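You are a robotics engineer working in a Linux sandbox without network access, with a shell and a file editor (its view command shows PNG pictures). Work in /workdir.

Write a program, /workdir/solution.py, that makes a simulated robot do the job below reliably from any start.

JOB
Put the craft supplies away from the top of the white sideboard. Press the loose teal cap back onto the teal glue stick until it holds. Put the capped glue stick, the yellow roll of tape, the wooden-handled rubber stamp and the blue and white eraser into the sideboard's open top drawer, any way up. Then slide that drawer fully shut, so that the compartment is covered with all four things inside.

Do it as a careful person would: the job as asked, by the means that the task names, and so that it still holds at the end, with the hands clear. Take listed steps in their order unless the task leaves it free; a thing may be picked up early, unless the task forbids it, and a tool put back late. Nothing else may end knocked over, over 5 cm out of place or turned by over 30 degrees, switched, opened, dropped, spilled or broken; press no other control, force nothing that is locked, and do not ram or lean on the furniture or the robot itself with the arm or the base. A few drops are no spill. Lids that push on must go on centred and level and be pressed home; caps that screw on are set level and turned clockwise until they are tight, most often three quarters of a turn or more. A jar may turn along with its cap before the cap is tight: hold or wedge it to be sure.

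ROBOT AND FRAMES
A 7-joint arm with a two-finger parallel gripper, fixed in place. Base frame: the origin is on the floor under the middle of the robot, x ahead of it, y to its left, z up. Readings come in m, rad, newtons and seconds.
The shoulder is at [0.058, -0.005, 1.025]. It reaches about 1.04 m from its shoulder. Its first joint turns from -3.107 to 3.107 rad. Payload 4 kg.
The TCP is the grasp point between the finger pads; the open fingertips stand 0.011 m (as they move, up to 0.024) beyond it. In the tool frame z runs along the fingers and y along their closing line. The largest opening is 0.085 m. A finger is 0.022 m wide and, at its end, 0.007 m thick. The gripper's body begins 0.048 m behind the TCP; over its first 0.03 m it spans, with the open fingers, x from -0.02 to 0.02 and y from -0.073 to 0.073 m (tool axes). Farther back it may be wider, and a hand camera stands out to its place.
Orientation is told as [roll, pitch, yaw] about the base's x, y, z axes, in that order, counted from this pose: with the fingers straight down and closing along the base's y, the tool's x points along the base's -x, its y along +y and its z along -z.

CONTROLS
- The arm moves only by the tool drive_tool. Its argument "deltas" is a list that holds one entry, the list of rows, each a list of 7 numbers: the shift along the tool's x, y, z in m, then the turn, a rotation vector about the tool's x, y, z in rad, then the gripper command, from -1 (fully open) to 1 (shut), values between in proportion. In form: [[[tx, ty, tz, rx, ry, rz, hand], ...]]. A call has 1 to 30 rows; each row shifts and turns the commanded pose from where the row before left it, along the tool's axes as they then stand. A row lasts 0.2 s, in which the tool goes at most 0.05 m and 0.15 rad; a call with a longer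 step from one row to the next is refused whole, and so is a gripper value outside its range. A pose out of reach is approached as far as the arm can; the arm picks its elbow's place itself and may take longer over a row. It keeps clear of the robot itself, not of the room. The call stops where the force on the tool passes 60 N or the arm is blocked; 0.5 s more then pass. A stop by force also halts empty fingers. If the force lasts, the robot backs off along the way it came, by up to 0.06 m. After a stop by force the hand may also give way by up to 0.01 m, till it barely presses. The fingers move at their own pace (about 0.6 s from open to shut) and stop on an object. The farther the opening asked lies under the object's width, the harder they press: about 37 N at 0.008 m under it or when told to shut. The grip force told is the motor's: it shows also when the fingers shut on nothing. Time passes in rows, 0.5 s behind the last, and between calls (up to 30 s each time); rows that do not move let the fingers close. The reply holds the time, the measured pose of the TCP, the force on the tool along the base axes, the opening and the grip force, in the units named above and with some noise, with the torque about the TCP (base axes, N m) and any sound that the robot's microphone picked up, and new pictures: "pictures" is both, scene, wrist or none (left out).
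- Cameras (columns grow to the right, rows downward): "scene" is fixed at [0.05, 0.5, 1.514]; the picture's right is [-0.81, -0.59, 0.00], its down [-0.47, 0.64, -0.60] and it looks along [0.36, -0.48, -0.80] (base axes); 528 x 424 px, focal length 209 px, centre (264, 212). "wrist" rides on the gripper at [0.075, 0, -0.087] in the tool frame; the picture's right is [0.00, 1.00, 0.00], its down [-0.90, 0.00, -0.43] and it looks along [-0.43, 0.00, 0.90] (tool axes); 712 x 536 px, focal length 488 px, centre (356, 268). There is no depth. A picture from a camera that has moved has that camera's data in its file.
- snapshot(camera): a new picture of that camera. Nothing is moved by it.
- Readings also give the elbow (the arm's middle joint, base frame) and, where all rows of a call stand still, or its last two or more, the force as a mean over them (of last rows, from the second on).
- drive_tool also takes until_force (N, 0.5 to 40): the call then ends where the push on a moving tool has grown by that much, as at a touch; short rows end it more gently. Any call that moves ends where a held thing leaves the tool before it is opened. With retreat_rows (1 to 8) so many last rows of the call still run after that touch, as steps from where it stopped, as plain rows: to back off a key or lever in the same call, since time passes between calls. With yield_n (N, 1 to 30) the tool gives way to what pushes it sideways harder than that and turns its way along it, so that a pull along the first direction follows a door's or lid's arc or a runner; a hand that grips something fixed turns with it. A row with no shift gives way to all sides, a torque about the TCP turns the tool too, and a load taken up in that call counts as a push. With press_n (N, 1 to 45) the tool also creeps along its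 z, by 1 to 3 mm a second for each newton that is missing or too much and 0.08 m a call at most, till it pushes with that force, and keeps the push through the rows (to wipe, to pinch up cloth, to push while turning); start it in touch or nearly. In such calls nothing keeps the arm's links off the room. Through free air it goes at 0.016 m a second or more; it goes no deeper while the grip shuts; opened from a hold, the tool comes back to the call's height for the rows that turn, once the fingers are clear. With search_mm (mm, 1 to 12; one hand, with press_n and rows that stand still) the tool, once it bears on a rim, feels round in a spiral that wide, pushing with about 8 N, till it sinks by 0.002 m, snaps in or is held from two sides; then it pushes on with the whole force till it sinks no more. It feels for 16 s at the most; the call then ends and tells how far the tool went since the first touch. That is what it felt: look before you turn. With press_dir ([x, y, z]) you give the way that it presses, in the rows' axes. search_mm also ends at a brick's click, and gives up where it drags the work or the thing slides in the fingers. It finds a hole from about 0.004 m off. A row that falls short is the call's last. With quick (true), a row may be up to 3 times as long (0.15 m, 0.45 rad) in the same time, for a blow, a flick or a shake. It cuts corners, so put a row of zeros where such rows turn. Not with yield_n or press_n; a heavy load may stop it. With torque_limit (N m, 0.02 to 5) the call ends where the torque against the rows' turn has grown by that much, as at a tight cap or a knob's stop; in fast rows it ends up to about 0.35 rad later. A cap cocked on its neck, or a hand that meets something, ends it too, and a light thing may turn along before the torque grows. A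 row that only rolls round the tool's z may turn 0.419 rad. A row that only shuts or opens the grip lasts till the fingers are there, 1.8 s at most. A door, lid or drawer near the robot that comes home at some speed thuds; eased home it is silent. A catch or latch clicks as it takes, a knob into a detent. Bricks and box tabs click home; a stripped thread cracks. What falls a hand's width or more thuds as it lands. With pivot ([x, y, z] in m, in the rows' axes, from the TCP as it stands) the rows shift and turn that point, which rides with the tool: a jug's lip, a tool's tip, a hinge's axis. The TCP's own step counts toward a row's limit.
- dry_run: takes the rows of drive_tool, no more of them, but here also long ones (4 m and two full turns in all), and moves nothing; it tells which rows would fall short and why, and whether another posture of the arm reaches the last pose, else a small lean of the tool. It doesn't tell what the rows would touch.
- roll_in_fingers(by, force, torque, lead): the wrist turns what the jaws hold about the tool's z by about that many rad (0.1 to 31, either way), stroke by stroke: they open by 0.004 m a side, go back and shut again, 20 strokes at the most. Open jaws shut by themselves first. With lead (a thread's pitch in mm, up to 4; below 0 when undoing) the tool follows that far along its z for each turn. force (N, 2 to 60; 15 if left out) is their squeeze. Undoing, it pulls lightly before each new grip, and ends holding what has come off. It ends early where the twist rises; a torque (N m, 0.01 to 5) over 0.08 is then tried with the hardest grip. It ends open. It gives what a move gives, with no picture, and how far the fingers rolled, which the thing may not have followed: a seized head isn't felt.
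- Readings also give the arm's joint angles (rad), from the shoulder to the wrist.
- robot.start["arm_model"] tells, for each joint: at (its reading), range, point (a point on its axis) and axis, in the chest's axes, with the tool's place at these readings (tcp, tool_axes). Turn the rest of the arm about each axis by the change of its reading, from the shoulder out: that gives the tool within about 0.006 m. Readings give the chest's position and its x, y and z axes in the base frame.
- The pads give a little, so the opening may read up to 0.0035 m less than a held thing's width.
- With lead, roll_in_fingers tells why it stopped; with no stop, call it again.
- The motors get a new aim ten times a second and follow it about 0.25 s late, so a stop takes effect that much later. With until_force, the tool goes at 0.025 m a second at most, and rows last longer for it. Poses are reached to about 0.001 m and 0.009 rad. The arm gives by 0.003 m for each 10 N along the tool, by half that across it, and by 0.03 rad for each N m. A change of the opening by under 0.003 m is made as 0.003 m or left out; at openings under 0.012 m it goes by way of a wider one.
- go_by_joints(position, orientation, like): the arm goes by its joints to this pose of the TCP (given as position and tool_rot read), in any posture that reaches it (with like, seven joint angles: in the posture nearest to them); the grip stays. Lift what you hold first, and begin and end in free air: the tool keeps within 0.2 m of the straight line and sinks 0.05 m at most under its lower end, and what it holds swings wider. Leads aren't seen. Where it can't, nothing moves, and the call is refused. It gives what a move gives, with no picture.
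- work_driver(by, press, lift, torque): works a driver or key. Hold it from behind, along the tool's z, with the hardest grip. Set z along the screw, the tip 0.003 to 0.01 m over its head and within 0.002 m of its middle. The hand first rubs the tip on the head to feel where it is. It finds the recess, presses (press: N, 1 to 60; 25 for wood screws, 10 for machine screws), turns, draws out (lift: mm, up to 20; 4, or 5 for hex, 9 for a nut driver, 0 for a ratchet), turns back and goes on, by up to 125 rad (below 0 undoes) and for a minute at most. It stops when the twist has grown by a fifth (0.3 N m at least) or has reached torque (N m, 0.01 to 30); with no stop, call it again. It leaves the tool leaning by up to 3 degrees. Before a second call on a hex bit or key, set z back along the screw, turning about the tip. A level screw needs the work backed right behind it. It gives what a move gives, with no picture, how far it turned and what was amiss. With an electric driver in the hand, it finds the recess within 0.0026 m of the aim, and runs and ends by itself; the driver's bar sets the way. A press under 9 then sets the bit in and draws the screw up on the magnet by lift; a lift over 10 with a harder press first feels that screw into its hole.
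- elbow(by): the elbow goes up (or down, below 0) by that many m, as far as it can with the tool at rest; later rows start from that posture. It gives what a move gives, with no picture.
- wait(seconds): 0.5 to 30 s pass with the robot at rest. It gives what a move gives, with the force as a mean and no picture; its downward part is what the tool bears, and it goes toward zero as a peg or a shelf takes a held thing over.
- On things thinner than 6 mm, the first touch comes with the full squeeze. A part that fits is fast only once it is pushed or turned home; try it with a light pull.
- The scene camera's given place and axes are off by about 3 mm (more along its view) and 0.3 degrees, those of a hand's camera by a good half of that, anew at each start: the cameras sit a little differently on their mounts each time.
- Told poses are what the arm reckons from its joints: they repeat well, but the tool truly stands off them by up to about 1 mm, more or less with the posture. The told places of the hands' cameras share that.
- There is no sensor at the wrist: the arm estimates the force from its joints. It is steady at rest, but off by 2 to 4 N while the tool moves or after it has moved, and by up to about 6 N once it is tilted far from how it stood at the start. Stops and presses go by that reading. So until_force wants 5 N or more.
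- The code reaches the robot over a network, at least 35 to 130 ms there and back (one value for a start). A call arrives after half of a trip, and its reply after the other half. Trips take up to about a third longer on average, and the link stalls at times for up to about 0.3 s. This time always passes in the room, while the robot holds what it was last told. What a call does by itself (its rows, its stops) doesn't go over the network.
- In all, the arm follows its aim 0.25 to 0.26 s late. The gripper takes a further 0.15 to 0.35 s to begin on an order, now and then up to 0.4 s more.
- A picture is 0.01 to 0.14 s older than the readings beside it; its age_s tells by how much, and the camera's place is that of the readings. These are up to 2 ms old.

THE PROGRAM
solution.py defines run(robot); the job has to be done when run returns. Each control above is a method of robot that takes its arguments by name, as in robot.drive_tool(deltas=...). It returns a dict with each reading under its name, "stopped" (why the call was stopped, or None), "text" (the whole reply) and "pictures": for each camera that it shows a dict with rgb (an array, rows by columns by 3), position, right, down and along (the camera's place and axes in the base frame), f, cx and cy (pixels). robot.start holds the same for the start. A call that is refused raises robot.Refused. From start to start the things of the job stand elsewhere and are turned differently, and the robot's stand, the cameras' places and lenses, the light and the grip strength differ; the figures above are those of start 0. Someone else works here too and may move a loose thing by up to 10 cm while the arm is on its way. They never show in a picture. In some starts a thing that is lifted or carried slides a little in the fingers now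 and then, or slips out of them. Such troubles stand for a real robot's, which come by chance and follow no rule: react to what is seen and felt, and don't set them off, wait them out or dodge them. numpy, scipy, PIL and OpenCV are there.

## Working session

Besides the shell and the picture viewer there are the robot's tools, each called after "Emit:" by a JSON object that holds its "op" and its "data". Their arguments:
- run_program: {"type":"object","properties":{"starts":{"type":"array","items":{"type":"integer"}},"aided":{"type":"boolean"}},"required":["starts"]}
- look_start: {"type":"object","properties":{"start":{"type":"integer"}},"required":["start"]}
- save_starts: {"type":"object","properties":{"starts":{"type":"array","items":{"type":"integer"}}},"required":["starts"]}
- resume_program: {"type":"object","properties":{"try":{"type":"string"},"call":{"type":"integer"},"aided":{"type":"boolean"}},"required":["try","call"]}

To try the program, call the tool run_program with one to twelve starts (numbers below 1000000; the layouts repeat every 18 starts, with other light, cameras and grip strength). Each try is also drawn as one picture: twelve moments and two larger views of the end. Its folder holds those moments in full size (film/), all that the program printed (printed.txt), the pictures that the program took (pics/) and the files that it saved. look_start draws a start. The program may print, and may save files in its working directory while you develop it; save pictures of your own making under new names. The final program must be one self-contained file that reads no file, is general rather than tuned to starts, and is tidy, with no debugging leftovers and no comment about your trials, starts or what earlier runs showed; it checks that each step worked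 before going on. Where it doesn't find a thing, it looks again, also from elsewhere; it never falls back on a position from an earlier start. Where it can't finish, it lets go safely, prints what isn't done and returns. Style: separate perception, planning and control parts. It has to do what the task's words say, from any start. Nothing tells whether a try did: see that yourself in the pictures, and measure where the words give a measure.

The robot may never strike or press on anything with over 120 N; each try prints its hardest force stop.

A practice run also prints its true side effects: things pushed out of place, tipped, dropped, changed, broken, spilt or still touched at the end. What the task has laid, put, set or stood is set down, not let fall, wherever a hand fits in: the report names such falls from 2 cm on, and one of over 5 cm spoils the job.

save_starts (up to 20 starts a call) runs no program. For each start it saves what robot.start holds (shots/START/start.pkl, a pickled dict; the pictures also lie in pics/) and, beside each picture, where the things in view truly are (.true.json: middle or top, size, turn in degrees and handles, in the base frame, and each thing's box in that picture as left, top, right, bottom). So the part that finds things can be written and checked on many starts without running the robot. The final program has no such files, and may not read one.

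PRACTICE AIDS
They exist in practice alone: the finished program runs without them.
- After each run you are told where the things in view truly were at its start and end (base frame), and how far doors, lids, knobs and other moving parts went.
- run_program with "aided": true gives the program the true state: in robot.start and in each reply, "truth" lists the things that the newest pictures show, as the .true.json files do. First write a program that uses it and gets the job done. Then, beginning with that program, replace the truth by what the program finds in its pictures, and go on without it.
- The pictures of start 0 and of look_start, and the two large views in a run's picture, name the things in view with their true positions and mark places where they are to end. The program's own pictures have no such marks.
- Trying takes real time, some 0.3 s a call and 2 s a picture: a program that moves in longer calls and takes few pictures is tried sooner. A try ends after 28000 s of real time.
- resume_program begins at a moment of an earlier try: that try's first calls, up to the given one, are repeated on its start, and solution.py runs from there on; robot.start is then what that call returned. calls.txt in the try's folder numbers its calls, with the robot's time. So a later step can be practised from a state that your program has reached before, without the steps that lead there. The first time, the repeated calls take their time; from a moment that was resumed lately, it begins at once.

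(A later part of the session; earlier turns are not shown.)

```bash
cd /workdir && sed -n 330,760p solution.py
```

```text
        chroma = logs[..., ::2] - logs[..., 1:2]
        light = smooth.mean(2)
        few, few_light = chroma[::4, ::4].reshape(-1, 2), light[::4, ::4].ravel()
        strength = np.linalg.norm(few, axis=1)
        white = strength <= max(0.3, np.percentile(strength, 10))
        white &= few_light >= np.percentile(few_light[white], 70)
        self.chroma = chroma - np.median(few[white], axis=0)
        self.light = light / np.median(few_light[white])
        self.blank = np.zeros_like(self.clear)
        self._maps = {}

    def cover(self, body):
        fill_hull(self.clear, self.project(body), 0)

    def without(self, things, margin=0.002):
        """The same view with these things blanked to plain white."""
        if not things:
            return self
        other = copy.copy(self)
        other.blank, other._maps = self.blank.copy(), {}
        for thing in things:
            for points, _ in thing.kind.parts:
                grown = thing.pose.outer(points)[:, None] + margin * np.vstack([np.eye(3), -np.eye(3)])
                fill_hull(other.blank, self.project(grown.reshape(-1, 3)), 1)
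        other.chroma = self.chroma * (1 - other.blank[..., None])
        return other

    def project(self, points):
        local = self.camera.inner(points)
        return self.centre + self.focal * local[..., :2] / np.maximum(local[..., 2:], 0.005)

    def rays(self, pixels):
        flat = (np.atleast_2d(pixels) - self.centre) / self.focal
        return np.c_[flat, np.ones(len(flat))] @ self.camera.R.T

    def at_level(self, pixels, level):
        rays = self.rays(pixels)
        return self.camera.p + rays * (level - self.camera.p[2]) / np.minimum(rays[:, 2:], -1e-3)

    def scale(self, point):
        """Pixels to the metre at a point."""
        return self.focal / max(self.camera.inner(point)[2], 0.02)

    def shows(self, points):
        pixels = self.project(np.atleast_2d(points))
        within = ((pixels >= 2) & (pixels < self.size - 3)).all(1)
        column, row = np.where(within[:, None], pixels, 0).astype(int).T
        return within & (self.clear[row, column] > 0)

    def outline(self, points, count=48):
        """Pixels along the outline of a convex body, and the outward normals there."""
        hull = cv2.convexHull(self.project(points).astype(np.float32))[:, 0]
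        hull = np.vstack([hull, hull[:1]])
        run = np.r_[0, np.cumsum(np.linalg.norm(np.diff(hull, axis=0), axis=1))]
        pixels = np.column_stack([np.interp(np.arange(count) * run[-1] / count, run, side) for side in hull.T])
        normals = (np.roll(pixels, -1, 0) - np.roll(pixels, 1, 0))[:, ::-1] * [1, -1]
        return pixels, normals / (np.linalg.norm(normals, axis=1, keepdims=True) + 1e-9)

    def colour(self, name):
        """How surely each pixel has that colour, from 0 to 1."""
        if name not in self._maps:
            direction, tolerance, half = COLOURS[name]
            off = np.abs(wrap(np.arctan2(self.chroma[..., 1], self.chroma[..., 0]) - direction))
            share = (ramp(np.linalg.norm(self.chroma, axis=2), 0.6 * half, 1.4 * half)
                     * ramp(off, 1.4 * tolerance, 0.8 * tolerance)).astype(np.float32)
            lettering = cv2.getStructuringElement(cv2.MORPH_ELLIPSE, (7, 7))
            self._maps[name] = cv2.morphologyEx(share, cv2.MORPH_CLOSE, lettering) * self.clear
        return self._maps[name]

    def busy(self):
        """1 where the picture has colour or sharp detail, 0 where it shows a plain white surface."""
        logs = np.log(cv2.GaussianBlur(self.light, (0, 0), 1.0) + 0.15)
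        detail = np.abs(cv2.GaussianBlur(logs, (0, 0), 0.7) - cv2.GaussianBlur(logs, (0, 0), 3.0)) > 0.035
        coloured = np.linalg.norm(cv2.blur(self.chroma, (5, 5)), axis=2) > 0.24
        busy = ((detail | coloured) & (self.blank == 0)).astype(np.uint8)
        busy = cv2.morphologyEx(busy, cv2.MORPH_CLOSE, np.ones((15, 15), np.uint8))
        return cv2.dilate(busy, np.ones((7, 7), np.uint8))

    def slopes(self, edge, pose, blur):
        """Slope of the log colours across an edge, for its left side, and which points are seen."""
        if blur not in self._maps:
            logs = np.log(cv2.GaussianBlur(self.rgb, (0, 0), blur) + 12)
            self._maps[blur] = np.stack(np.gradient(logs, axis=(1, 0)), axis=-1) * np.float32(blur)
        points = pose.outer(edge[0])
        pixels = self.project(points)
        along = self.project(points + 1e-4 * edge[1] @ pose.R.T) - pixels
        across = along[:, ::-1] * [1, -1] / (np.linalg.norm(along, axis=1, keepdims=True) + 1e-12)
        return np.einsum("nck,nk->nc", sample(self._maps[blur], pixels), across), self.shows(points)

    def sharpness(self, edge, pose, blur, half=0.02):
        """How plainly each point of an edge shows, from 0 to 1, and which points are seen."""
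        slopes, seen = self.slopes(edge, pose, blur)
        strength = np.sqrt((slopes ** 2).mean(1))
        return strength / (strength + half) * seen, seen


def climb(score, start, steps, rounds=200):
    """Local maximum of a score, as (score, place)."""
    start = np.asarray(start, float)
    found = minimize(lambda x: -score(start + x * steps), np.zeros(len(start)), method="Nelder-Mead",
                     options={"initial_simplex": np.vstack([np.zeros(len(start)), np.eye(len(start))]),
                              "xatol": 0.03, "fatol": 1.0, "maxfev": rounds})
    return -found.fun, start + found.x * steps


def rays_hit_box(origins, rays, low, high):
    near, far = (np.float32(low) - origins) / rays, (np.float32(high) - origins) / rays
    return np.maximum(np.minimum(near, far).max(1), 0) < np.maximum(near, far).min(1)


def outline_score(views, spacing):
    """Scores a sideboard by how its outline parts white furniture and walls from the wooden floor."""
    origins, rays, shares = [], [], []
    for view in views:
        step = round(spacing * view.size[0] / 528)
        wood = ramp(view.chroma[..., 0] - view.chroma[..., 1], 0.15, 0.35)
        white = (1 - wood) * ramp(view.light, 0.2, 0.37)
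        share = cv2.blur(np.dstack([wood, white]) * view.clear[..., None], (step, step))
        pixels = np.mgrid[step // 2:view.size[0]:step, step // 2:view.size[1]:step].reshape(2, -1).T
        pixels = pixels[view.rays(pixels)[:, 2] < -0.05]
        origins.append(np.tile(view.camera.p, (len(pixels), 1)))
        rays.append(view.rays(pixels))
        shares.append(share[pixels[:, 1], pixels[:, 0]])
    origins, rays = np.vstack(origins).astype(np.float32), np.vstack(rays).astype(np.float32)
    wood, white = np.vstack(shares).T

    def score(numbers):
        board = Sideboard.at(*numbers)
        axes = board.frame.R.astype(np.float32)
        eye, ray = (origins - board.frame.p.astype(np.float32)) @ axes, rays @ axes + np.float32(1e-9)
        body = rays_hit_box(eye, ray, (board.FACE, -board.HALF_LENGTH, 0),
                            (board.DEPTH, board.HALF_LENGTH, board.TOP))
        drawer = rays_hit_box(eye, ray, (board.panel, -0.235, board.PANEL_FOOT), (0.1, 0.235, 0.77))
        on_floor = eye - ray * (eye[:, 2:] / ray[:, 2:])
        on_top = eye - ray * ((eye[:, 2:] - board.TOP) / ray[:, 2:])
        top = body & (on_top[:, 0] > 0.06) & (np.abs(on_top[:, 1]) < board.HALF_LENGTH)
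        floor = ~body & ~drawer & (on_floor[:, 0] < board.DEPTH) & (on_floor[:, 1] > board.SIDE_WALL)
        return -float(np.where(floor, white, np.where(top, 0.3, 1.0) * wood).mean())
    return score


def guess_sideboard(views):
    """Rough places of the sideboard, the likeliest first."""
    grid = list(itertools.product(np.radians(np.arange(-120, 121, 10)), (-0.5, -0.6, -0.7, -0.8),
                                  np.arange(-0.6, 0.61, 0.1), [0.25]))
    grid.sort(key=outline_score(views, 18), reverse=True)
    score = outline_score(views, 9)
    found = [climb(score, start, np.array([0.08, 0.05, 0.06, 0.05]), 150) for start in grid[:5]]
    return [Sideboard.at(*numbers) for _, numbers in sorted(found, key=lambda pair: -pair[0])]


def mean_sharpness(views, edge, pose, blur):
    sharp, seen = np.hstack([view.sharpness(edge, pose, blur) for view in views])
    return float(sharp.sum() / (seen.sum() + 0.1 * len(edge[0])))


def front_edge_score(views, board, blur):
    return mean_sharpness(views, line((0, -0.6, board.TOP), (0, 0.6, board.TOP), 80), board.frame, blur)


def panel_score(views, board, blur):
    edges = [line((x, -board.HALF_PANEL, board.PANEL_TOP), (x, board.HALF_PANEL, board.PANEL_TOP), 30)
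             for x in (board.panel, board.panel + board.PANEL_THICKNESS)]
    return mean_sharpness(views, joined(*edges), board.frame, blur)


def knob_score(views, board):
    """How well the two black door knobs beside the drawer show where they should."""
    disc = np.vstack([ring(0.003, 0, 4), ring(0.008, 0, 8)])
    total = 0.0
    for knob in board.frame.outer(board.DOOR_KNOBS):
        contrasts = [0.0]
        for view in views:
            if view.shows(knob)[0]:
                inner, outer = (sample(view.light, view.project(knob + points @ view.camera.R.T))
                                for points in (disc, ring(0.026, 0, 12)))
                contrasts.append(1 - inner.mean() / (np.percentile(outer, 40) + 0.02))
        total += max(contrasts) / 2
    return total


def fit_sideboard(views, guess):
    """Settles a guess on the top's front edge, the door knobs and the drawer's front panel.
    Gives the sideboard and how plainly the weakest of the three showed."""
    def changed(board, heading=0.0, x=0.0, y=0.0, opening=0.0):
        frame = board.frame @ Pose(np.array([x, y, 0.0]), turn(2, heading))
        return Sideboard(frame, float(np.clip(board.opening + opening, 0.0, 0.36)))

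    def whole(board, blur):
        return (2 * front_edge_score(views, board, blur) + panel_score(views, board, blur)
                + knob_score(views, board))

    fronts = [changed(guess, heading, x) for heading in np.arange(-0.1, 0.101, 0.008)
              for x in np.arange(-0.07, 0.071, 0.004)]
    fronts.sort(key=lambda board: -front_edge_score(views, board, 2.0))
    choices = []
    for board in fronts[:8]:
        board = max((changed(board, y=y) for y in np.arange(-0.1, 0.101, 0.005)),
                    key=lambda other: knob_score(views, other))
        choices.append(max((changed(board, opening=more) for more in np.arange(-0.1, 0.101, 0.003)),
                           key=lambda other: panel_score(views, other, 2.0)))
    board = max(choices, key=lambda other: whole(other, 2.0))
    _, change = climb(lambda x: whole(changed(board, *x), 1.5), np.zeros(4), np.array([0.005, 0.002, 0.004, 0.002]))
    board = changed(board, *change)
    return board, min(front_edge_score(views, board, 1.5), panel_score(views, board, 1.5), knob_score(views, board))


LIKE_ENOUGH = {"teal": 0.48, "yellow": 0.58, "blue": 0.45, "wood": 0.68}
WHITE_ENDS = {ERASER: 1, OPEN_STICK: 3}     # the part that tells a thing's two ends apart


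def match(view, kind, pose):
    """Overlap of a thing's drawn colour with the colour seen around it: (overlap, share in view).
    A part of a larger patch of that colour does not count."""
    spot = pose.outer(kind.spot)
    scale = view.scale(spot)
    shrink = max(1, int(scale / 1200))
    half = int((kind.span / 2 * 1.25 + 0.008) * scale / shrink)
    origin = np.round(view.project(spot)).astype(int) - half * shrink
    first = np.maximum(-(origin // shrink), 0)
    last = np.minimum((view.size - 1 - origin) // shrink + 1, 2 * half)
    if (last <= first).any():
        return 0.0, 0.0
    drawn = np.zeros((2 * half, 2 * half), np.uint8)
    bodies = [(pose.outer(points), coloured) for points, coloured in kind.parts]
    bodies.sort(key=lambda body: -np.linalg.norm(body[0].mean(0) - view.camera.p))
    for points, coloured in bodies:
        fill_hull(drawn, (view.project(points) - origin) / shrink, int(coloured))
    rim = 2 * max(2, round(0.006 * scale / shrink)) + 1
    around = cv2.dilate(drawn, np.ones((rim, rim), np.uint8))
    inside = np.s_[first[1]:last[1], first[0]:last[0]]
    low, high = origin + first * shrink, origin + (last - 1) * shrink + 1
    window = np.s_[low[1]:high[1]:shrink, low[0]:high[0]:shrink]
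    colour, visible = view.colour(kind.colour)[window], drawn[inside] & view.clear[window]
    both, area = float((colour * visible).sum()), int(visible.sum())
    spill = float((colour * around[inside]).sum()) - both
    apart = ramp(spill / (int((around[inside] & view.clear[window]).sum()) - area + 1), 0.7, 0.25)
    return apart * both / (area + spill + 1), area / (int(drawn.sum()) + 1)


def likeness(views, kind, pose):
    """From 0 to 1: how well the views that could show the thing do show it."""
    overlaps, weights = np.array([match(view, kind, pose) for view in views]).T
    if kind is OPEN_STICK:
        sight = np.array([view.camera.p - pose.outer(kind.spot) for view in views])
        slant = np.linalg.norm(np.cross(sight, pose.R[:, 2]), axis=1) / np.linalg.norm(sight, axis=1)
        weights = weights * ramp(slant, 0.15, 0.35)     # the label pales at a grazing angle
    return float(overlaps @ weights / max(weights.sum(), 0.8))


def colour_spots(views, kind, level):
    """Places at a level over which a view has a patch of the thing's colour and about its size."""
    spots = []
    for view in views:
        scale = view.scale(view.at_level(view.centre, level)[0]) / 3
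        small = cv2.resize(view.colour(kind.colour), None, fx=1 / 3, fy=1 / 3, interpolation=cv2.INTER_AREA)
        if kind is TAPE:
            hole = 2 * int(0.022 * scale) + 1
            small = cv2.morphologyEx(small, cv2.MORPH_CLOSE, cv2.getStructuringElement(cv2.MORPH_ELLIPSE, (hole, hole)))
        width = max(0.25 * kind.span * scale, 1.0)
        patch = cv2.GaussianBlur(small, (0, 0), width) - 0.8 * cv2.GaussianBlur(small, (0, 0), 2 * width)
        reach = 2 * int(width) + 1
        rows, columns = np.nonzero((patch >= cv2.dilate(patch, np.ones((reach, reach)))) & (patch > 0.04))
        spots += [(view, np.array([column, row]) * 3 + 1.0) for row, column in zip(rows, columns)]
    return spots


def find(views, kind, level, where, others=()):
    """The best match of a kind of thing that rests at a level, or None. `where` tells which
    points count; what the other things hide or explain is left out."""
    alike = [other for other in others if other.kind.colour == kind.colour and other.middle[2] > level]
    views = [view.without(alike) for view in views]

    def thing(stance, place):
        pose = kind.resting(stance, *place, level)
        prior = bool(where(pose.outer(kind.spot))) * (0.92 if stance else 1.0)
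        return Thing(kind, pose, prior * likeness(views, kind, pose))

    def improved(best, stance, place, step):
        moves = np.diag([step, step, 1.5 * step / max(kind.span / 2, 0.02)])[:3 if kind.stances[stance][1] else 2]
        for _ in range(4):
            before = best
            for move in moves:
                for other_place in (place + move, place - move):
                    other = thing(stance, other_place)
                    if other.likeness > best.likeness:
                        best, place = other, other_place
                        break
            if best is before:
                break
        return best, stance, place

    spots, trials = colour_spots(views, kind, level), []
    for stance in range(len(kind.stances)):
        height = kind.resting(stance, 0, 0, 0, level).outer(kind.spot)[2]
        places, fresh = [], []
        for view, pixel in spots:
            point = view.at_level(pixel, height)[0]
            if where(point) and all(np.linalg.norm(point - other) > 0.008 for other in places):
                places.append(point)
                yaws = np.arange(0, kind.stances[stance][1] or 0.1, np.pi / 6)
                turned = [(thing(stance, (*point[:2], yaw)), stance, np.array([*point[:2], yaw])) for yaw in yaws]
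                fresh += sorted(turned, key=lambda trial: -trial[0].likeness)[:2]
        trials += sorted(fresh, key=lambda trial: -trial[0].likeness)[:5]
    for step, keep in ((0.006, 20), (0.0025, 6), (0.0012, 3), (0.0005, 2)):
        trials.sort(key=lambda trial: -trial[0].likeness)
        trials = [improved(*trial, step) for trial in trials[:keep]]
    if not trials:
        return None
    best, stance, place = max(trials, key=lambda trial: trial[0].likeness)
    if best.likeness < LIKE_ENOUGH[kind.colour]:
        return None
    if kind is CAP:
        return cap_stance(views, best, level)
    if kind in WHITE_ENDS and kind.stances[stance][1]:
        both_ways = [best, thing(stance, place + [0, 0, np.pi])]
        return max(both_ways, key=lambda way: white_end_score(views, way))
    return best


def white_end_score(views, thing):
    """How plainly the outline of a thing's white end shows."""
    points = thing.pose.outer(thing.kind.parts[WHITE_ENDS[thing.kind]][0])
    total = 0.0
    for view in views:
        hull = cv2.convexHull(view.project(points).astype(np.float32), returnPoints=False)[:, 0]
        sides = [(a, b) for a, b in zip(points[hull], points[np.roll(hull, 1)]) if np.linalg.norm(a - b) > 0.004]
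        if sides:
            edge = joined(*(line(a, b, int(np.linalg.norm(a - b) / 0.002)) for a, b in sides))
            total += mean_sharpness([view], edge, Pose(np.zeros(3), np.eye(3)), 1.5)
    return total


def find_all(views, kinds, level, where):
    """Those of the kinds that rest at a level. Cap and stick are both teal, so each is sought
    apart from the other, in the order that explains more."""
    def in_order(order):
        things = []
        for kind in order:
            things += filter(None, [find(views, kind, level, where, things)])
        return things

    teal = [kind for kind in kinds if kind.colour == "teal"]
    pair = max(map(in_order, itertools.permutations(teal)), key=lambda things: sum(t.likeness for t in things))
    return pair + in_order([kind for kind in kinds if kind not in teal])


class Clutter:
    """Whatever else stands on a plain surface: the cells that no view sees the surface through.
    Pictures from above tell little of heights, so all counts as low, but as tall behind `back`."""
    CELL, LOW_CELLS = 0.01, 4

    def __init__(self, views, board, low, high, things, back=np.inf):
        self.frame, self.low, self.high = board.frame, np.array(low), np.array(high)
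        shape = np.round((self.high - self.low) / self.CELL).astype(int)
        grid = np.indices((*shape[:2], self.LOW_CELLS)).reshape(3, -1).T
        cells = self.frame.outer(self.low + (grid + 0.5) * self.CELL)
        free, seen = np.zeros((2, len(cells)), bool)
        for view in views:
            pixels = view.project(cells)
            behind = self.frame.inner(view.at_level(pixels, low[2]))
            useful = view.shows(cells) & ((behind > self.low) & (behind < self.high))[:, :2].all(1)
            if low[2] < board.TOP:
                useful &= ~board.over_top(view.at_level(pixels, board.TOP), -0.01)
            free |= useful & (sample(view.without(things, 0.008).busy(), pixels) < 0.5)
            seen |= useful
        for thing in things:
            free |= thing.distance(cells) < 0.012
        filled = np.zeros(shape, bool)
        filled[..., :self.LOW_CELLS] = np.logical_and.accumulate((seen & ~free).reshape(*shape[:2], -1), axis=2)
        tall = self.low[0] + np.arange(shape[0]) * self.CELL > back
        filled[tall] = filled[tall][..., :1]
        self.gap = (distance_transform_edt(~filled) - 0.7) * self.CELL if filled.any() else np.ones(shape)

    @classmethod
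    def on_top(cls, views, board, things):
        return cls(views, board, (0.012, -0.74, board.TOP), (0.442, 0.74, board.TOP + 0.22), things, back=0.28)

    @classmethod
    def in_drawer(cls, views, board):
        return cls(views, board, (board.panel + 0.03, -0.2, board.FLOOR), (0, 0.2, board.FLOOR + 0.07), [])

    def distance(self, points):
        local = self.frame.inner(points)
        within = np.clip(local, self.low + self.CELL / 2, self.high - self.CELL / 2)
        gap = map_coordinates(self.gap, ((within - self.low) / self.CELL - 0.5).T, order=1, mode="nearest")
        return gap + np.linalg.norm(local - within, axis=1)


RIM_DEPTH_ERROR = 0.0024    # a cap's rims look a little small, and so put it too far away


def open_rims(view, rims, pose):
    """Those parts of a round thing's rims, given as (radius, height), that a view can see."""
    eye, edges = pose.inner(view.camera.p), []
    for radius, z in rims:
        points, tangents = arc(radius, z)
        free = view.shows(pose.outer(points))
        for wide, above in rims:
            if above > z:
                passing = points + (eye - points) * (above - z) / (eye[2] - z)
                free &= np.hypot(*passing[:, :2].T) > wide + 0.0003
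        edges.append((points[free], tangents[free]))
    return joined(*edges)


def fit_rims(view, rims, pose, reach):
    """Shifts an upright round thing on its level until its rims lie on the view's edges.
    Gives its pose and how plainly they show."""
    def shift(by):
        return pose.shifted([*by, 0.0])

    edge = open_rims(view, rims, pose)
    if len(edge[0]) < 30:
        return pose, 0.0
    steps = np.arange(-reach, reach + 1e-9, 0.0005)
    blur = max(1.4, round(0.0004 * view.scale(pose.outer(edge[0][-1])), 1))
    grid = itertools.product(steps, steps)
    pose = shift(max(grid, key=lambda by: view.sharpness(edge, shift(by), blur, 0.04)[0].sum()))
    edge = open_rims(view, rims, pose)
    if len(edge[0]) < 30:
        return pose, 0.0
    score, by = climb(lambda by: view.sharpness(edge, shift(by), 0.7 * blur, 0.04)[0].mean(), np.zeros(2), 0.0003)
    return shift(by), score


def neck_rim(views, near):
    """The middle of an upright open stick's neck rim, where the sight lines of close views cross.
    None if they do not show it near the pose given."""
    squares, eyes = [], [view.camera.p for view in views]
    for view in views:
```

```bash
cd /workdir && sed -n 760,1260p solution.py
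```

```text
    for view in views:
        pose, plainness = fit_rims(view, STICK_RIMS, near, 0.008)
        if plainness < 0.33:
            return None
        ray = pose.outer([0, 0, NECK_TOP]) - view.camera.p
        squares.append(np.eye(3) - np.outer(ray, ray) / (ray @ ray))
    rim = np.linalg.solve(sum(squares), sum(square @ eye for square, eye in zip(squares, eyes)))
    apart = max(np.linalg.norm(square @ (rim - eye)) for square, eye in zip(squares, eyes))
    return rim if apart < 0.0006 and abs(rim[2] - near.p[2] - NECK_TOP) < 0.008 else None


def cap_score(view, pose):
    """How well a view shows the cap at a pose: a plain outline, and darkness in its mouth alone."""
    pixels, normals = view.outline(pose.outer(CAP.points))
    seen = sample(view.clear, pixels) > 0.99
    if seen.mean() < 0.5:
        return 0.0
    step = normals * max(0.0008 * view.scale(pose.p), 1.3)
    (red_out, red_in), (light_out, light_in) = ([sample(image, side[seen]) for side in (pixels + step, pixels - step)]
                                                for image in (view.chroma[..., 0], view.light))
    contrast = red_out - red_in + 0.3 * np.log((light_out + 0.05) / (light_in + 0.05))
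    middle = pixels.mean(0)
    within = np.vstack([middle + share * (pixels[seen] - middle) for share in (0.25, 0.5, 0.65, 0.77, 0.87)])
    eye, rays = pose.inner(view.camera.p), view.rays(within) @ pose.R
    mouth = eye - rays * eye[2] / np.maximum(rays[:, 2:], 1e-6)
    in_mouth = ramp(np.hypot(*mouth[:, :2].T), 0.012, 0.0105) * (eye[2] < 0)
    dark = ramp(sample(view.light, within) / np.percentile(light_in, 60), 0.7, 0.45)
    return float(np.mean(contrast / (np.abs(contrast) + 0.25)) - 0.8 * np.mean(np.abs(dark - in_mouth)))


def cap_stance(views, cap, level):
    """The cap near where it was found: standing, upside down or lying, as close views from several sides show it."""
    def fit(view, axes):
        lying = abs(axes[2, 2]) < 0.5
        middle = np.array([*cap.middle[:2], level + (CAP_RADIUS if lying else CAP_HEIGHT / 2)])

        def pose(by):
            turned = turn(2, 0.25 * np.tanh(by[2])) @ axes if lying else axes
            return Pose(middle + [*by[:2], 0] - turned @ CAP.middle, turned)
        steps = np.array([0.0012, 0.0012, 0.5][:2 + lying])
        score, by = climb(lambda by: cap_score(view, pose(by)), 0 * steps, steps)
        return score + 0.02 * axes[2, 2], pose(by)

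    stances = [STANDING, turn(0, np.pi)] + [turn(2, yaw) @ ON_SIDE for yaw in np.arange(16) * np.pi / 8]
    best = max(([fit(view, axes) for view in views] for axes in stances),
               key=lambda fits: sum(score for score, _ in fits))
    return Thing(CAP, max(best, key=lambda one: one[0])[1], cap.likeness)


def fit_held_cap(views, mount, guess):
    """The cap's pose in the tool frame, from views of a camera mounted so.
    Between the pads it can slide, and swing about their closing line."""
    tools = [view.camera @ mount.inverse() for view in views]
    top = guess.outer([0, 0, CAP_HEIGHT])
    sight = (top - mount.p) / np.linalg.norm(top - mount.p)

    def placed(across, aside, along, swing=0.0):
        axes = turn(1, swing) @ guess.R
        return Pose(top + across * np.cross(Y_LINE[0], sight) + aside * Y_LINE[0] + along * sight
                    - axes[:, 2] * CAP_HEIGHT, axes)

    def top_score(pose, blur):
        edges = [open_rims(view, CAP_RIMS[1:], tool @ pose) for view, tool in zip(views, tools)]
        return lambda by: sum(view.sharpness(edge, tool @ placed(*by), blur, 0.04)[0].mean()
                              for view, tool, edge in zip(views, tools, edges))

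    def foot_score(pose):
        """How plainly the mouth's rim shows, where it stands clear of the top's."""
        rims = [CAP_RIMS[0], (CAP_RADIUS + 0.0005, CAP_RIMS[1][1])]
        edges = [open_rims(view, rims, tool @ pose) for view, tool in zip(views, tools)]
        plain = np.concatenate([view.sharpness(edge, tool @ pose, 1.0, 0.04)[0][edge[0][:, 2] == 0]
                                for view, tool, edge in zip(views, tools, edges)])
        return (plain - 0.15).sum() / (len(plain) + 10)

    grid = itertools.product(np.arange(-10, 11) * 0.0006, np.arange(-4, 5) * 0.0006, (-0.004, 0, 0.004, 0.008))
    by = max(grid, key=top_score(guess, 1.4))
    _, by = climb(top_score(placed(*by), 1.0), by, np.array([0.0003, 0.0003, 0.001]))
    swing = max(np.arange(-24, 25) * 0.01, key=lambda swing: foot_score(placed(*by, swing)) - 0.5 * abs(swing))
    return placed(*by, swing).shifted(-RIM_DEPTH_ERROR * sight)


def settle_depth(cap, taken, mount, rim_error, doubt):
    """Pictures tell a held cap's distance less well than the height at which it was taken off the top.
    If the two differ by more than `doubt`, it has slid since, and the pictures count.
    `rim_error` is how much too high the same pictures put the stick."""
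    up, sight = cap.R[:, 2], cap.p - mount.p
    higher = up @ (taken.p - cap.p) + rim_error
    return cap.shifted(higher * sight / (up @ sight)) if abs(higher) < doubt else cap


# ======================================================================================
# Planning
# ======================================================================================

WIDE_OPEN = 0.085
HAND_LENGTH = 0.3095
WRIST_REACH, EASY_REACH = (0.27, 0.722), (0.33, 0.69)      # from the shoulder to the wrist
PITCHES = np.arange(-0.55, 0.96, 0.1)
TIP_CLEARANCE = 0.003


def skin(low, high, spacing):
    """Points on the faces of a box."""
    counts = np.ceil(np.subtract(high, low) / spacing).astype(int) + 1
    grid = np.indices(counts).reshape(3, -1).T
    grid = grid[((grid == 0) | (grid == counts - 1)).any(1)]
    return np.add(low, grid / (counts - 1) * np.subtract(high, low))


PALM = skin((-0.02, -0.02, -0.05), (0.02, 0.02, -0.048), 0.005)
PAD = np.array([(x, 0, -z) for x in np.linspace(-0.011, 0.011, 23) for z in np.linspace(0, 0.037, 38)])


def hand_points(opening, held=None):
    """Points on the hand, and on a thing that it holds, in the tool frame."""
    bodies = [skin(*box, 0.014) for box in finger_boxes(opening)] + [skin(*box, 0.03) for box in HAND_BOXES]
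    return np.vstack(bodies + ([held.pose.outer(held.kind.points)[::2]] if held else []))


class Reach:
    """What the arm can do, judged from its shoulder."""

    def __init__(self, shoulder):
        self.shoulder = shoulder

    def bearing(self, point):
        return float(np.arctan2(point[1] - self.shoulder[1], point[0] - self.shoulder[0]))

    def swing(self, pose):
        """How far the camera is turned from the arm's outer side."""
        return float(wrap(attitude_angles(pose.R)[0] - self.bearing(pose.p)))

    def wrist(self, pose):
        return pose.p - HAND_LENGTH * pose.R[:, 2] - self.shoulder

    def near_mast(self, pose):
        """From 0 to 1: how near the arm comes to the mast behind the shoulder's left, or to its overhanging head."""
        x, y, z = self.wrist(pose)
        return max(ramp(np.arctan2(y, x), 1.55, 1.95), ramp(np.arctan2(y, x), 1.15, 1.5) * ramp(z, 0.22, 0.32))

    def strain(self, *poses):
        """0 for easy poses, rising toward the arm's limits, infinite beyond them."""
        worst = 0.0
        for pose in poses:
            wrist = self.wrist(pose)
            stretch = np.linalg.norm(wrist)
            swing = abs(wrap(np.arctan2(pose.R[1, 0], pose.R[0, 0]) - self.bearing(pose.p)))
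            if not WRIST_REACH[0] < stretch < WRIST_REACH[1] or swing > 2.3 or np.hypot(*wrist[:2]) < 0.18:
                return np.inf
            folded, stretched = ramp(stretch, np.array(EASY_REACH), np.array(WRIST_REACH))
            worst = max(worst, 0.25 * swing ** 2 + folded + 1.5 * stretched + 2 * self.near_mast(pose))
        return worst

    def drawn_in(self, pose):
        """The pose, moved toward the shoulder on its level until it is within easy reach."""
        x, y, z = self.wrist(pose)
        share = np.sqrt(max(EASY_REACH[1] ** 2 - z ** 2, 0.01)) / np.hypot(x, y)
        return pose.shifted(min(share - 1, 0.0) * np.array([x, y, 0.0]))

    def between(self, start, goal, step, swing=None):
        """Poses along a straight line; the hand turns the way that keeps its wrist off its limit."""
        first, last = attitude_angles(start.R), attitude_angles(goal.R)
        bearing = self.bearing(start.p)
        first[0] = bearing + (self.swing(start) if swing is None else swing)
        last[0] = bearing + wrap(self.bearing(goal.p) - bearing) + self.swing(goal)
        turning = np.abs(last - first).sum() / min(3.5 * step + 0.02, 0.135)
        count = max(1, int(np.ceil(max(np.linalg.norm(goal.p - start.p) / step, turning))))
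        return [Pose(start.p + (goal.p - start.p) * share, attitude(*(first + (last - first) * share)))
                for share in np.arange(1, count + 1) / count]

    def through(self, stops, step):
        return [pose for a, b in zip(stops, stops[1:]) for pose in self.between(a, b, step)]


class Surroundings:
    """Everything that the hand has to keep clear of."""

    def __init__(self, board, clutter, things):
        self.board, self.clutter, self.things = board, clutter, things
        front, foot, (rail, rail_top) = board.panel, board.PANEL_FOOT, board.RAIL
        self.body = [((0, -board.HALF_LENGTH, board.PANEL_TOP - 0.002), (board.DEPTH, board.HALF_LENGTH, board.TOP)),
                     ((0, -board.HALF_LENGTH, 0), (board.DEPTH, -board.HALF_FLOOR, board.TOP)),
                     ((0, board.HALF_FLOOR, 0), (board.DEPTH, board.HALF_LENGTH, board.TOP))]
        self.drawer = [((front, -board.HALF_PANEL, foot), (front + 0.03, board.HALF_PANEL, board.PANEL_TOP)),
                       ((front, board.HALF_FLOOR, foot), (0, rail + 0.01, rail_top + 0.01)),
                       ((front, -rail - 0.01, foot), (0, -board.HALF_FLOOR, rail_top + 0.01))]
        # Lamps, jars and the like stand along the back of the top and at its ends, and may overhang.
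        self.unseen = [((0.36, -1, 0), (1, 1, 1.1)), ((0, -1, 1.0), (1, -0.54, 1.3)), ((0, 0.4, 0), (1, 1, 1.1))]

    def way_out(self, pose, points):
        """The shift that takes points of the tool frame out from under the top; zero if they are free to rise."""
        deepest = self.board.frame.inner(pose.outer(points))[:, 0].max()
        under = pose.p[2] < self.board.TOP - 0.05 and deepest > -0.012
        return -float(under) * max(deepest + 0.025, 0.045) * self.board.frame.R[:, 0]

    def way_up(self, pose, least):
        """Poses straight above one, to over the top's level and by a least rise."""
        rise = max(self.board.TOP + 0.03 - pose.p[2], least)
        return [pose.shifted(UP * height) for height in np.arange(0.002, rise + 0.02, 0.02)]

    def crowding(self, poses, points, spare=None):
        """0 where points of the tool frame keep a good gap along these poses; about 10 at a touch."""
        def closeness(distances, gap):
            return max(0.0, 1 - float(distances.min()) / gap) ** 2

        world = np.vstack([pose.outer(points) for pose in poses])
        local = self.board.frame.inner(world)
        lift = [0, 0, 0.025 if local[:, 2].min() > self.board.TOP - 0.004 else 0.0]
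        cost = 10 * max(closeness(box_distance(local + lift, *box), 0.025) for box in self.body)
        cost += sum(10 * closeness(box_distance(local, *box), 0.025) for box in self.drawer)
        cost += sum(2 * closeness(box_distance(local, *box), 0.04) for box in self.unseen)
        high = world[:, 2] > self.board.TOP + 0.055
        cost += sum(4 * closeness(clutter.distance(world) + 0.008 * high, 0.02) for clutter in self.clutter)
        for thing in self.things:
            near = world[np.abs(world - thing.middle).max(1) < 0.08]
            if thing is not spare and len(near):
                cost += 10 * closeness(thing.distance(near), 0.016)
        return cost


def cheapest(choices, more_cost, count=6):
    """The best few of (cost, choice) pairs, once a dearer, never negative cost is added."""
    best = []
    for cost, choice in sorted(choices, key=lambda pair: pair[0]):
        if cost == np.inf or len(best) == count and cost >= best[-1][0]:
            break
        best = sorted(best + [(cost + more_cost(choice), choice)], key=lambda pair: pair[0])[:count]
    return [choice for cost, choice in best if cost < np.inf]


@dataclass
class Grasp:
    pose: Pose
    width: float
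    opening: float
    hover: Pose             # from where the hand comes
    crowding: float = 0.0


def grasp_pose(point, level, yaw, pitch, grip):
    """The tool pose whose pads hold a point well without touching the surface below."""
    axes, tip = attitude(yaw, pitch), fingertip(grip.width)
    lowest = level + TIP_CLEARANCE + tip * np.cos(pitch) + 0.011 * abs(np.sin(pitch))
    height = max(point[2] + (tip - grip.depth) * np.cos(pitch), lowest)
    pad = (PAD + [0, 0, tip]) @ axes.T
    level_with = np.exp(-((pad[:, 2] + height - point[2]) / 0.002) ** 2) + 1e-12
    return Pose(np.array([*(point[:2] - level_with @ pad[:, :2] / level_with.sum()), height]), axes)


def plan_grasps(thing, reach, surroundings, purpose=lambda pose: 0.0):
    """Good ways to take a thing. `purpose` tells what a grasp costs for what is to follow."""
    choices, level = [], thing.foot
    for grip in thing.kind.grips:
        point, lines = thing.pose.outer(grip.point), grip.lines @ thing.pose.R.T
        slopes = np.abs(lines[:, 2])
        for closing in lines[slopes <= min(slopes.min() + 0.05, 0.35)]:
            for side, pitch in itertools.product((-1, 1), PITCHES):
                yaw = np.arctan2(closing[1], closing[0]) + side * np.pi / 2
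                pose = grasp_pose(point, level, yaw, pitch, grip)
                hover = pose.shifted(0.065 * UP - 0.045 * pose.R[:, 2])
                cost = grip.cost + 3 * (pitch - 0.3) ** 2 + reach.strain(pose, hover) + purpose(pose)
                choices += [(cost + tight, Grasp(pose, grip.width, min(grip.width + spare, WIDE_OPEN), hover))
                            for spare, tight in ((0.026, 0.0), (0.014, 0.6))]

    def crowding(grasp):
        points = hand_points(grasp.opening)
        outward = surroundings.way_out(grasp.pose, points)
        if outward.any():
            grasp.hover = grasp.pose.shifted(outward + 0.025 * UP)
        way = surroundings.way_up(grasp.hover, 0.0) + [grasp.hover]
        if surroundings.crowding(way, points, thing) > 9:
            return np.inf
        knock = max(0.0, 1 - thing.distance(grasp.pose.outer(PALM)).min() / 0.008)
        way += reach.between(grasp.hover, grasp.pose, 0.02)
        grasp.crowding = 10 * knock + surroundings.crowding(way, points, thing)
        return grasp.crowding if grasp.crowding < 14 else np.inf
    return cheapest(choices, crowding)


def plan_set_downs(held, width, tool, spots, reach, surroundings, tilts, purpose):
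    """Good tool poses at which a held thing just rests on one of the (point, cost) spots,
    with the hand's pitch changed by one of the tilts, the first for choice."""
    _, pitch, _ = attitude_angles(tool.R)
    body, choices = held.pose.outer(held.kind.points), []
    pads = np.vstack([corners(*box) for box in finger_boxes(width)])
    for yaw, tilt in itertools.product(np.arange(24) * np.pi / 12, tilts):
        if PITCHES[0] - 0.05 <= pitch + tilt <= PITCHES[-1] + 0.05:
            axes = attitude(yaw, pitch + tilt)
            under = axes @ held.middle
            under[2] = min((body @ axes[2]).min(), (pads @ axes[2]).min())
            for point, cost in spots:
                pose = Pose(point - under, axes)
                choices.append((cost + 5 * abs(tilt - tilts[0]) + reach.strain(pose) + purpose(pose), pose))
    points = hand_points(min(width + 0.02, WIDE_OPEN), held)

    def crowding(pose):
        way = surroundings.way_up(pose, 0.06)
        return surroundings.crowding(way, points) + reach.strain(way[-1]) - min(reach.strain(way[-1]), 1.0)
    return cheapest(choices, crowding)


def drawer_spots(board, near):
    """Places on the drawer's floor as (point, cost): its middle is best, then what is near a point."""
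    side = np.clip(board.frame.inner(near)[1], -0.05, 0.05)
    return [(board.frame.outer([x, y, board.FLOOR]), 30 * (x - board.panel / 2 - 0.03) ** 2 + 3 * (y - side) ** 2)
            for x in np.arange(board.panel + 0.09, -0.03, 0.025) for y in np.arange(-0.15, 0.151, 0.025)]


def top_spots(board, near):
    """Places on the top as (point, cost): near a point, and not too close to the edge."""
    spots = [(x, board.frame.outer([x, y, board.TOP])) for x in np.arange(0.04, 0.25, 0.03)
             for y in np.arange(-0.36, 0.25, 0.03)]
    return [(spot, 3 * np.hypot(*(spot - near)[:2]) + ramp(x, 0.09, 0.03)) for x, spot in spots]


def plan_route(start, goal, points, reach, surroundings, carrying):
    """Stops from start to goal: up, across and down. A held thing goes low, and over the top
    or the drawer all the way."""
    board, routes = surroundings.board, []
    a, b = board.frame.inner([start.p, goal.p])
    level = board.FLOOR if max(a[2], b[2]) < board.TOP - 0.02 else board.TOP
    for height in np.arange(level + (0.012 if carrying else 0.06), board.TOP + 0.3, 0.02):
        first, last = (pose.shifted(UP * max(0.0, height - pose.outer(points)[:, 2].min())) for pose in (start, goal))
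        stops = [start, first, last, goal]
        if carrying and (a[0] > 0.03) != (b[0] > 0.03):
            crossing = a[1] + (b[1] - a[1]) * (a[0] - 0.03) / (a[0] - b[0])
            if abs(crossing) > 0.15:
                via = board.frame.outer([0.03, np.clip(crossing, -0.15, 0.15), max(first.p[2], last.p[2])])
                stops.insert(2, Pose(via, reach.between(first, last, 1.0)[0].R))
        routes.append((6 * (height - board.TOP), stops))

    def crowding(stops):
        way = reach.through(stops[1:-1], 0.02)
        return surroundings.crowding(way, points) + min(reach.strain(*way), 20.0)
    return cheapest(routes, crowding, 1)[0]


def viewpoint(target, heading, distance, pitch, mount, reach):
    """A tool pose from which the wrist camera, mounted so, looks at a point."""
    choices, yaw = [], heading + 0.5 * wrap(reach.bearing(target) - heading)
    changes = itertools.product(np.arange(-2, 5) * 0.2, np.arange(-2, 4) * 0.1, (0, -0.04))
    for more_yaw, more_pitch, more_distance in changes:
        axes = attitude(yaw + more_yaw, pitch + more_pitch)
        pose = Pose(target - axes @ (mount.R[:, 2] * (distance + more_distance) + mount.p), axes)
        strain = 30 * max(0, np.linalg.norm(reach.wrist(pose)) - EASY_REACH[1]) + reach.near_mast(pose)
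        choices.append((0.3 * abs(more_yaw) + 2 * abs(more_pitch) - 4 * more_distance + strain, pose))
    return min(choices, key=lambda pair: pair[0])[1]


def plan_side_views(target, mount, reach, surroundings):
    """Tool poses from which the wrist camera looks down at a point from the left, the right, beyond and before it."""
    bearing, points = reach.bearing(target), hand_points(WIDE_OPEN)
    axes = attitude(bearing, 0.5)
    sides = ((-0.02, 0.115), (-0.02, -0.115), (0.09, 0), (-0.11, 0))
    eyes = [target + turn(2, bearing) @ [x, y, 0.26] for x, y in sides]
    poses = [Pose(eye - axes @ mount.p, axes) for eye in eyes]
    return [pose for pose in poses if reach.strain(pose) + surroundings.crowding([pose], points) < 6]


def lookout(pose, aside, reach):
    """A pose like the given one, swung aside about the shoulder and drawn in to where the air is free."""
    offset = pose.p - reach.shoulder
    radius = np.clip(np.hypot(*offset[:2]), 0.33, 0.45 if aside else 0.55)
    bearing = np.clip(reach.bearing(pose.p) + aside, -1.7, 1.3)
    return Pose(reach.shoulder + turn(2, bearing) @ [radius, 0, offset[2]], turn(2, aside) @ pose.R)


def righting_tilts(thing, tool):
    """Changes of a holding hand's pitch, the best first, after which a round thing settles a quarter turn
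    nearer to upright. Empty if it is upright or the hand cannot turn it so far."""
    axis, pitch = thing.pose.R[:, 2], attitude_angles(tool.R)[1]
    if thing.upright or abs(axis @ tool.R[:, 1]) > 0.15:
        return []
    way = np.sign(0.2 - pitch if axis[2] < -0.7 else axis @ np.cross(UP, tool.R[:, 1]))
    topple = np.arctan2(thing.kind.high[0], thing.kind.middle[2])
    tilts = way * (np.pi / 2 - topple * np.array([0.0, 0.14, 0.28, 0.42, 0.56]))
    return [tilt for tilt in tilts if PITCHES[0] - 0.03 < pitch + tilt < PITCHES[-1] + 0.03]


def lying_cost(thing, reach):
    """What it costs to take a thing that lies so with a hand that can then stand it up."""
    x, y, z = thing.pose.R[:, 2]
    hand = Pose(thing.middle, attitude(np.arctan2(-y, -x), PITCHES[-1]))
    return 0.0 if abs(z) > 0.7 else 2 * min(reach.strain(hand), 3.0)


def level_tool(cap, yaw):
    """Tool axes that hold a cap level, given its pose in the tool frame."""
    x, y, z = cap.R[:, 2]
    return attitude(yaw, np.arcsin(x), np.arctan2(-y, -z))


def capping_cost(grasp, stick, reach):
    """What a grasp of the standing cap costs for putting it on the stick."""
    pitch = attitude_angles(grasp.R)[1]
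    there = Pose(stick.pose.p + (GLUE_TOP + 0.04) * UP, attitude(reach.bearing(stick.pose.p), pitch))
    return reach.strain(there) + 6 * (pitch - 0.35) ** 2


def plan_stick_views(stick, held, width, start, reach, surroundings):
    """Pairs of tool poses, the nearer first, that show the stick's neck from both sides. The cap is
    held level and, where there is room, just over the top, so that it could not fall far."""
    choices = []
    for swing, aside, height in itertools.product(np.arange(-5, 6) * 0.4, (0, -0.01, 0.01), (0.012, 0.03, 0.06, 0.098)):
        tool = level_tool(held.pose, reach.bearing(stick.pose.p) + swing)
        feet = (stick.pose.p + height * UP + 0.047 * np.cross(tool[:, 1], UP)
                + np.outer(aside + np.array([-1, 1]) * (0.018 + 0.27 * height), tool[:, 1]))
        pair = [Pose(foot - tool @ held.pose.p, tool) for foot in feet]
        pair.sort(key=lambda pose: np.linalg.norm(pose.p - start.p))
        over = Pose(stick.pose.p + NECK_TOP * UP - tool @ held.pose.p, tool)
        overhang = ramp(surroundings.board.frame.inner(feet)[:, 0].min(), 0.014, -0.004)
        choices.append((25 * height + 20 * abs(aside) + 2.5 * overhang + 0.2 * np.linalg.norm(tool - start.R)
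                        + reach.strain(*pair, over), pair))
    points = hand_points(width, held)
    return cheapest(choices, lambda pair: surroundings.crowding(pair + [pair[1].shifted(0.04 * UP)], points))


def plan_hooking(tool, foot, rim, allowance):
    """Legs, as (poses, gain), that seat a cap whose mouth's middle is at `foot` in the tool frame.
    The fit is tighter than the arm is exact. So the cap comes down leaning, passes the neck's rim with
    its low lip, draws the neck against that lip, and is then levelled on the way down.
    The allowance shifts all of it outward, in mm."""
    outward = np.cross(UP, tool[:, 1])

    def pose(lean, out, up):
        axes = Rotation.from_rotvec(0.25 * lean * tool[:, 1]).as_matrix() @ tool
        return Pose(rim + ((out + allowance) * outward + up * UP) / 1000 - axes @ foot, axes)

    # Steps are (share of the lean, mm outward, mm over the rim).
    legs = [([(0.4, -0.8, 18), (0.8, -0.8, 16), (1, -0.8, 14), (1, -0.8, 12)], 1.0),
            ([(1, -0.8, 10), (1, -0.8, 8.5)], 0.5),
            ([(1, -0.8, 6), (1, -1, 4.4), (1, -1.9, 4)], 0.5),
            ([(1, -2.3, 3), (1, -2.1, 1), (1, -1.4, -0.8)], 0.3),
            ([(1, 0.2, -1), (1, 2, -1.2)], 0.0),
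            ([(1, 2, -2), (0.7, 2, -2.6), (0.4, 2, -3.3), (0, 1.8, -4.2)], 0.0),
            ([(0, 0.8, -5), (0, 0, -5.8)], 0.0)]
    return [([pose(*step) for step in steps], gain) for steps, gain in legs]


def plan_pushes(board, reach):
    """Ways to push the drawer shut with the fingertips, as lists of tool poses from just before
    its front panel to home. The hand leans more as it nears the top's edge."""
    def pose(x, y, yaw, pitch):
        axes = attitude(board.heading + yaw, pitch)
        pads = np.vstack([corners(*box) for box in finger_boxes(0.0)[::3]]) @ axes.T
        front = (pads @ board.frame.R[:, 0]).max()
        return Pose(board.frame.outer([x - front, y, 0.735]) - axes[:, 2] * [0, 0, fingertip(0.0)], axes)

    choices = []
    for y, yaw, pitch in itertools.product((0, -0.05, 0.05, -0.1, 0.1, -0.16, 0.16), (0, -0.3, 0.3), (0.3, 0.2, 0.4)):
        way = [pose(board.panel - 0.02, y, yaw, pitch)]
        way += [pose(x, y, yaw, np.interp(x, (-0.24, -0.07), (pitch, 0.7)))
                for x in np.arange(board.FACE, board.panel, -0.03)[::-1]]
        choices.append((4 * abs(y) + abs(yaw) + abs(pitch - 0.3) + min(reach.strain(*way), 50.0), way))
    return cheapest(choices, lambda way: 0.0, 12)


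# ======================================================================================
# Control
# ======================================================================================

class Stopped(Trouble):
    """A move did not run to its end."""


class Arm:
    """Drives the tool through poses, and keeps track of the pose that it was last told."""
    FAST, CAREFUL, SLOW = 0.04, 0.022, 0.008    # step of one row
    GIVE = 0.0013                               # how far the aim runs ahead of a blocked tool for each newton
    AT_REST = np.diag([-1.0, 1.0, -1.0])        # the tool axes from which readings count

    def __init__(self, robot):
        self.robot, self.reading = robot, robot.start
        self.aim, self.asked = self.pose, WIDE_OPEN
        self.reach = Reach(np.add(robot.start["chest position"], robot.start["arm_model"]["point"][1]))
        self.mount = self.pose.inverse() @ self.view().camera

    @property
    def pose(self):
        turned = Rotation.from_euler("xyz", self.reading["tool_rot"]).as_matrix()
        return Pose(np.array(self.reading["position"], float), turned @ self.AT_REST)

    @property
    def width(self):
        return float(self.reading["grip_width"])

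    @property
    def heard(self):
        return str(self.reading.get("heard") or "")

    @property
    def lost_hold(self):
        return "left the tool" in (self.reading["stopped"] or "")

    @property
    def twisted(self):
        """Whether a joint that rolls has wound toward its end."""
        return bool((np.abs(self.reading["joint angles"][2::2]) > [1.7, 1.6, 2.3]).any())

    def near(self, pose, distance, angle):
        miss = self.pose.inverse() @ pose
```

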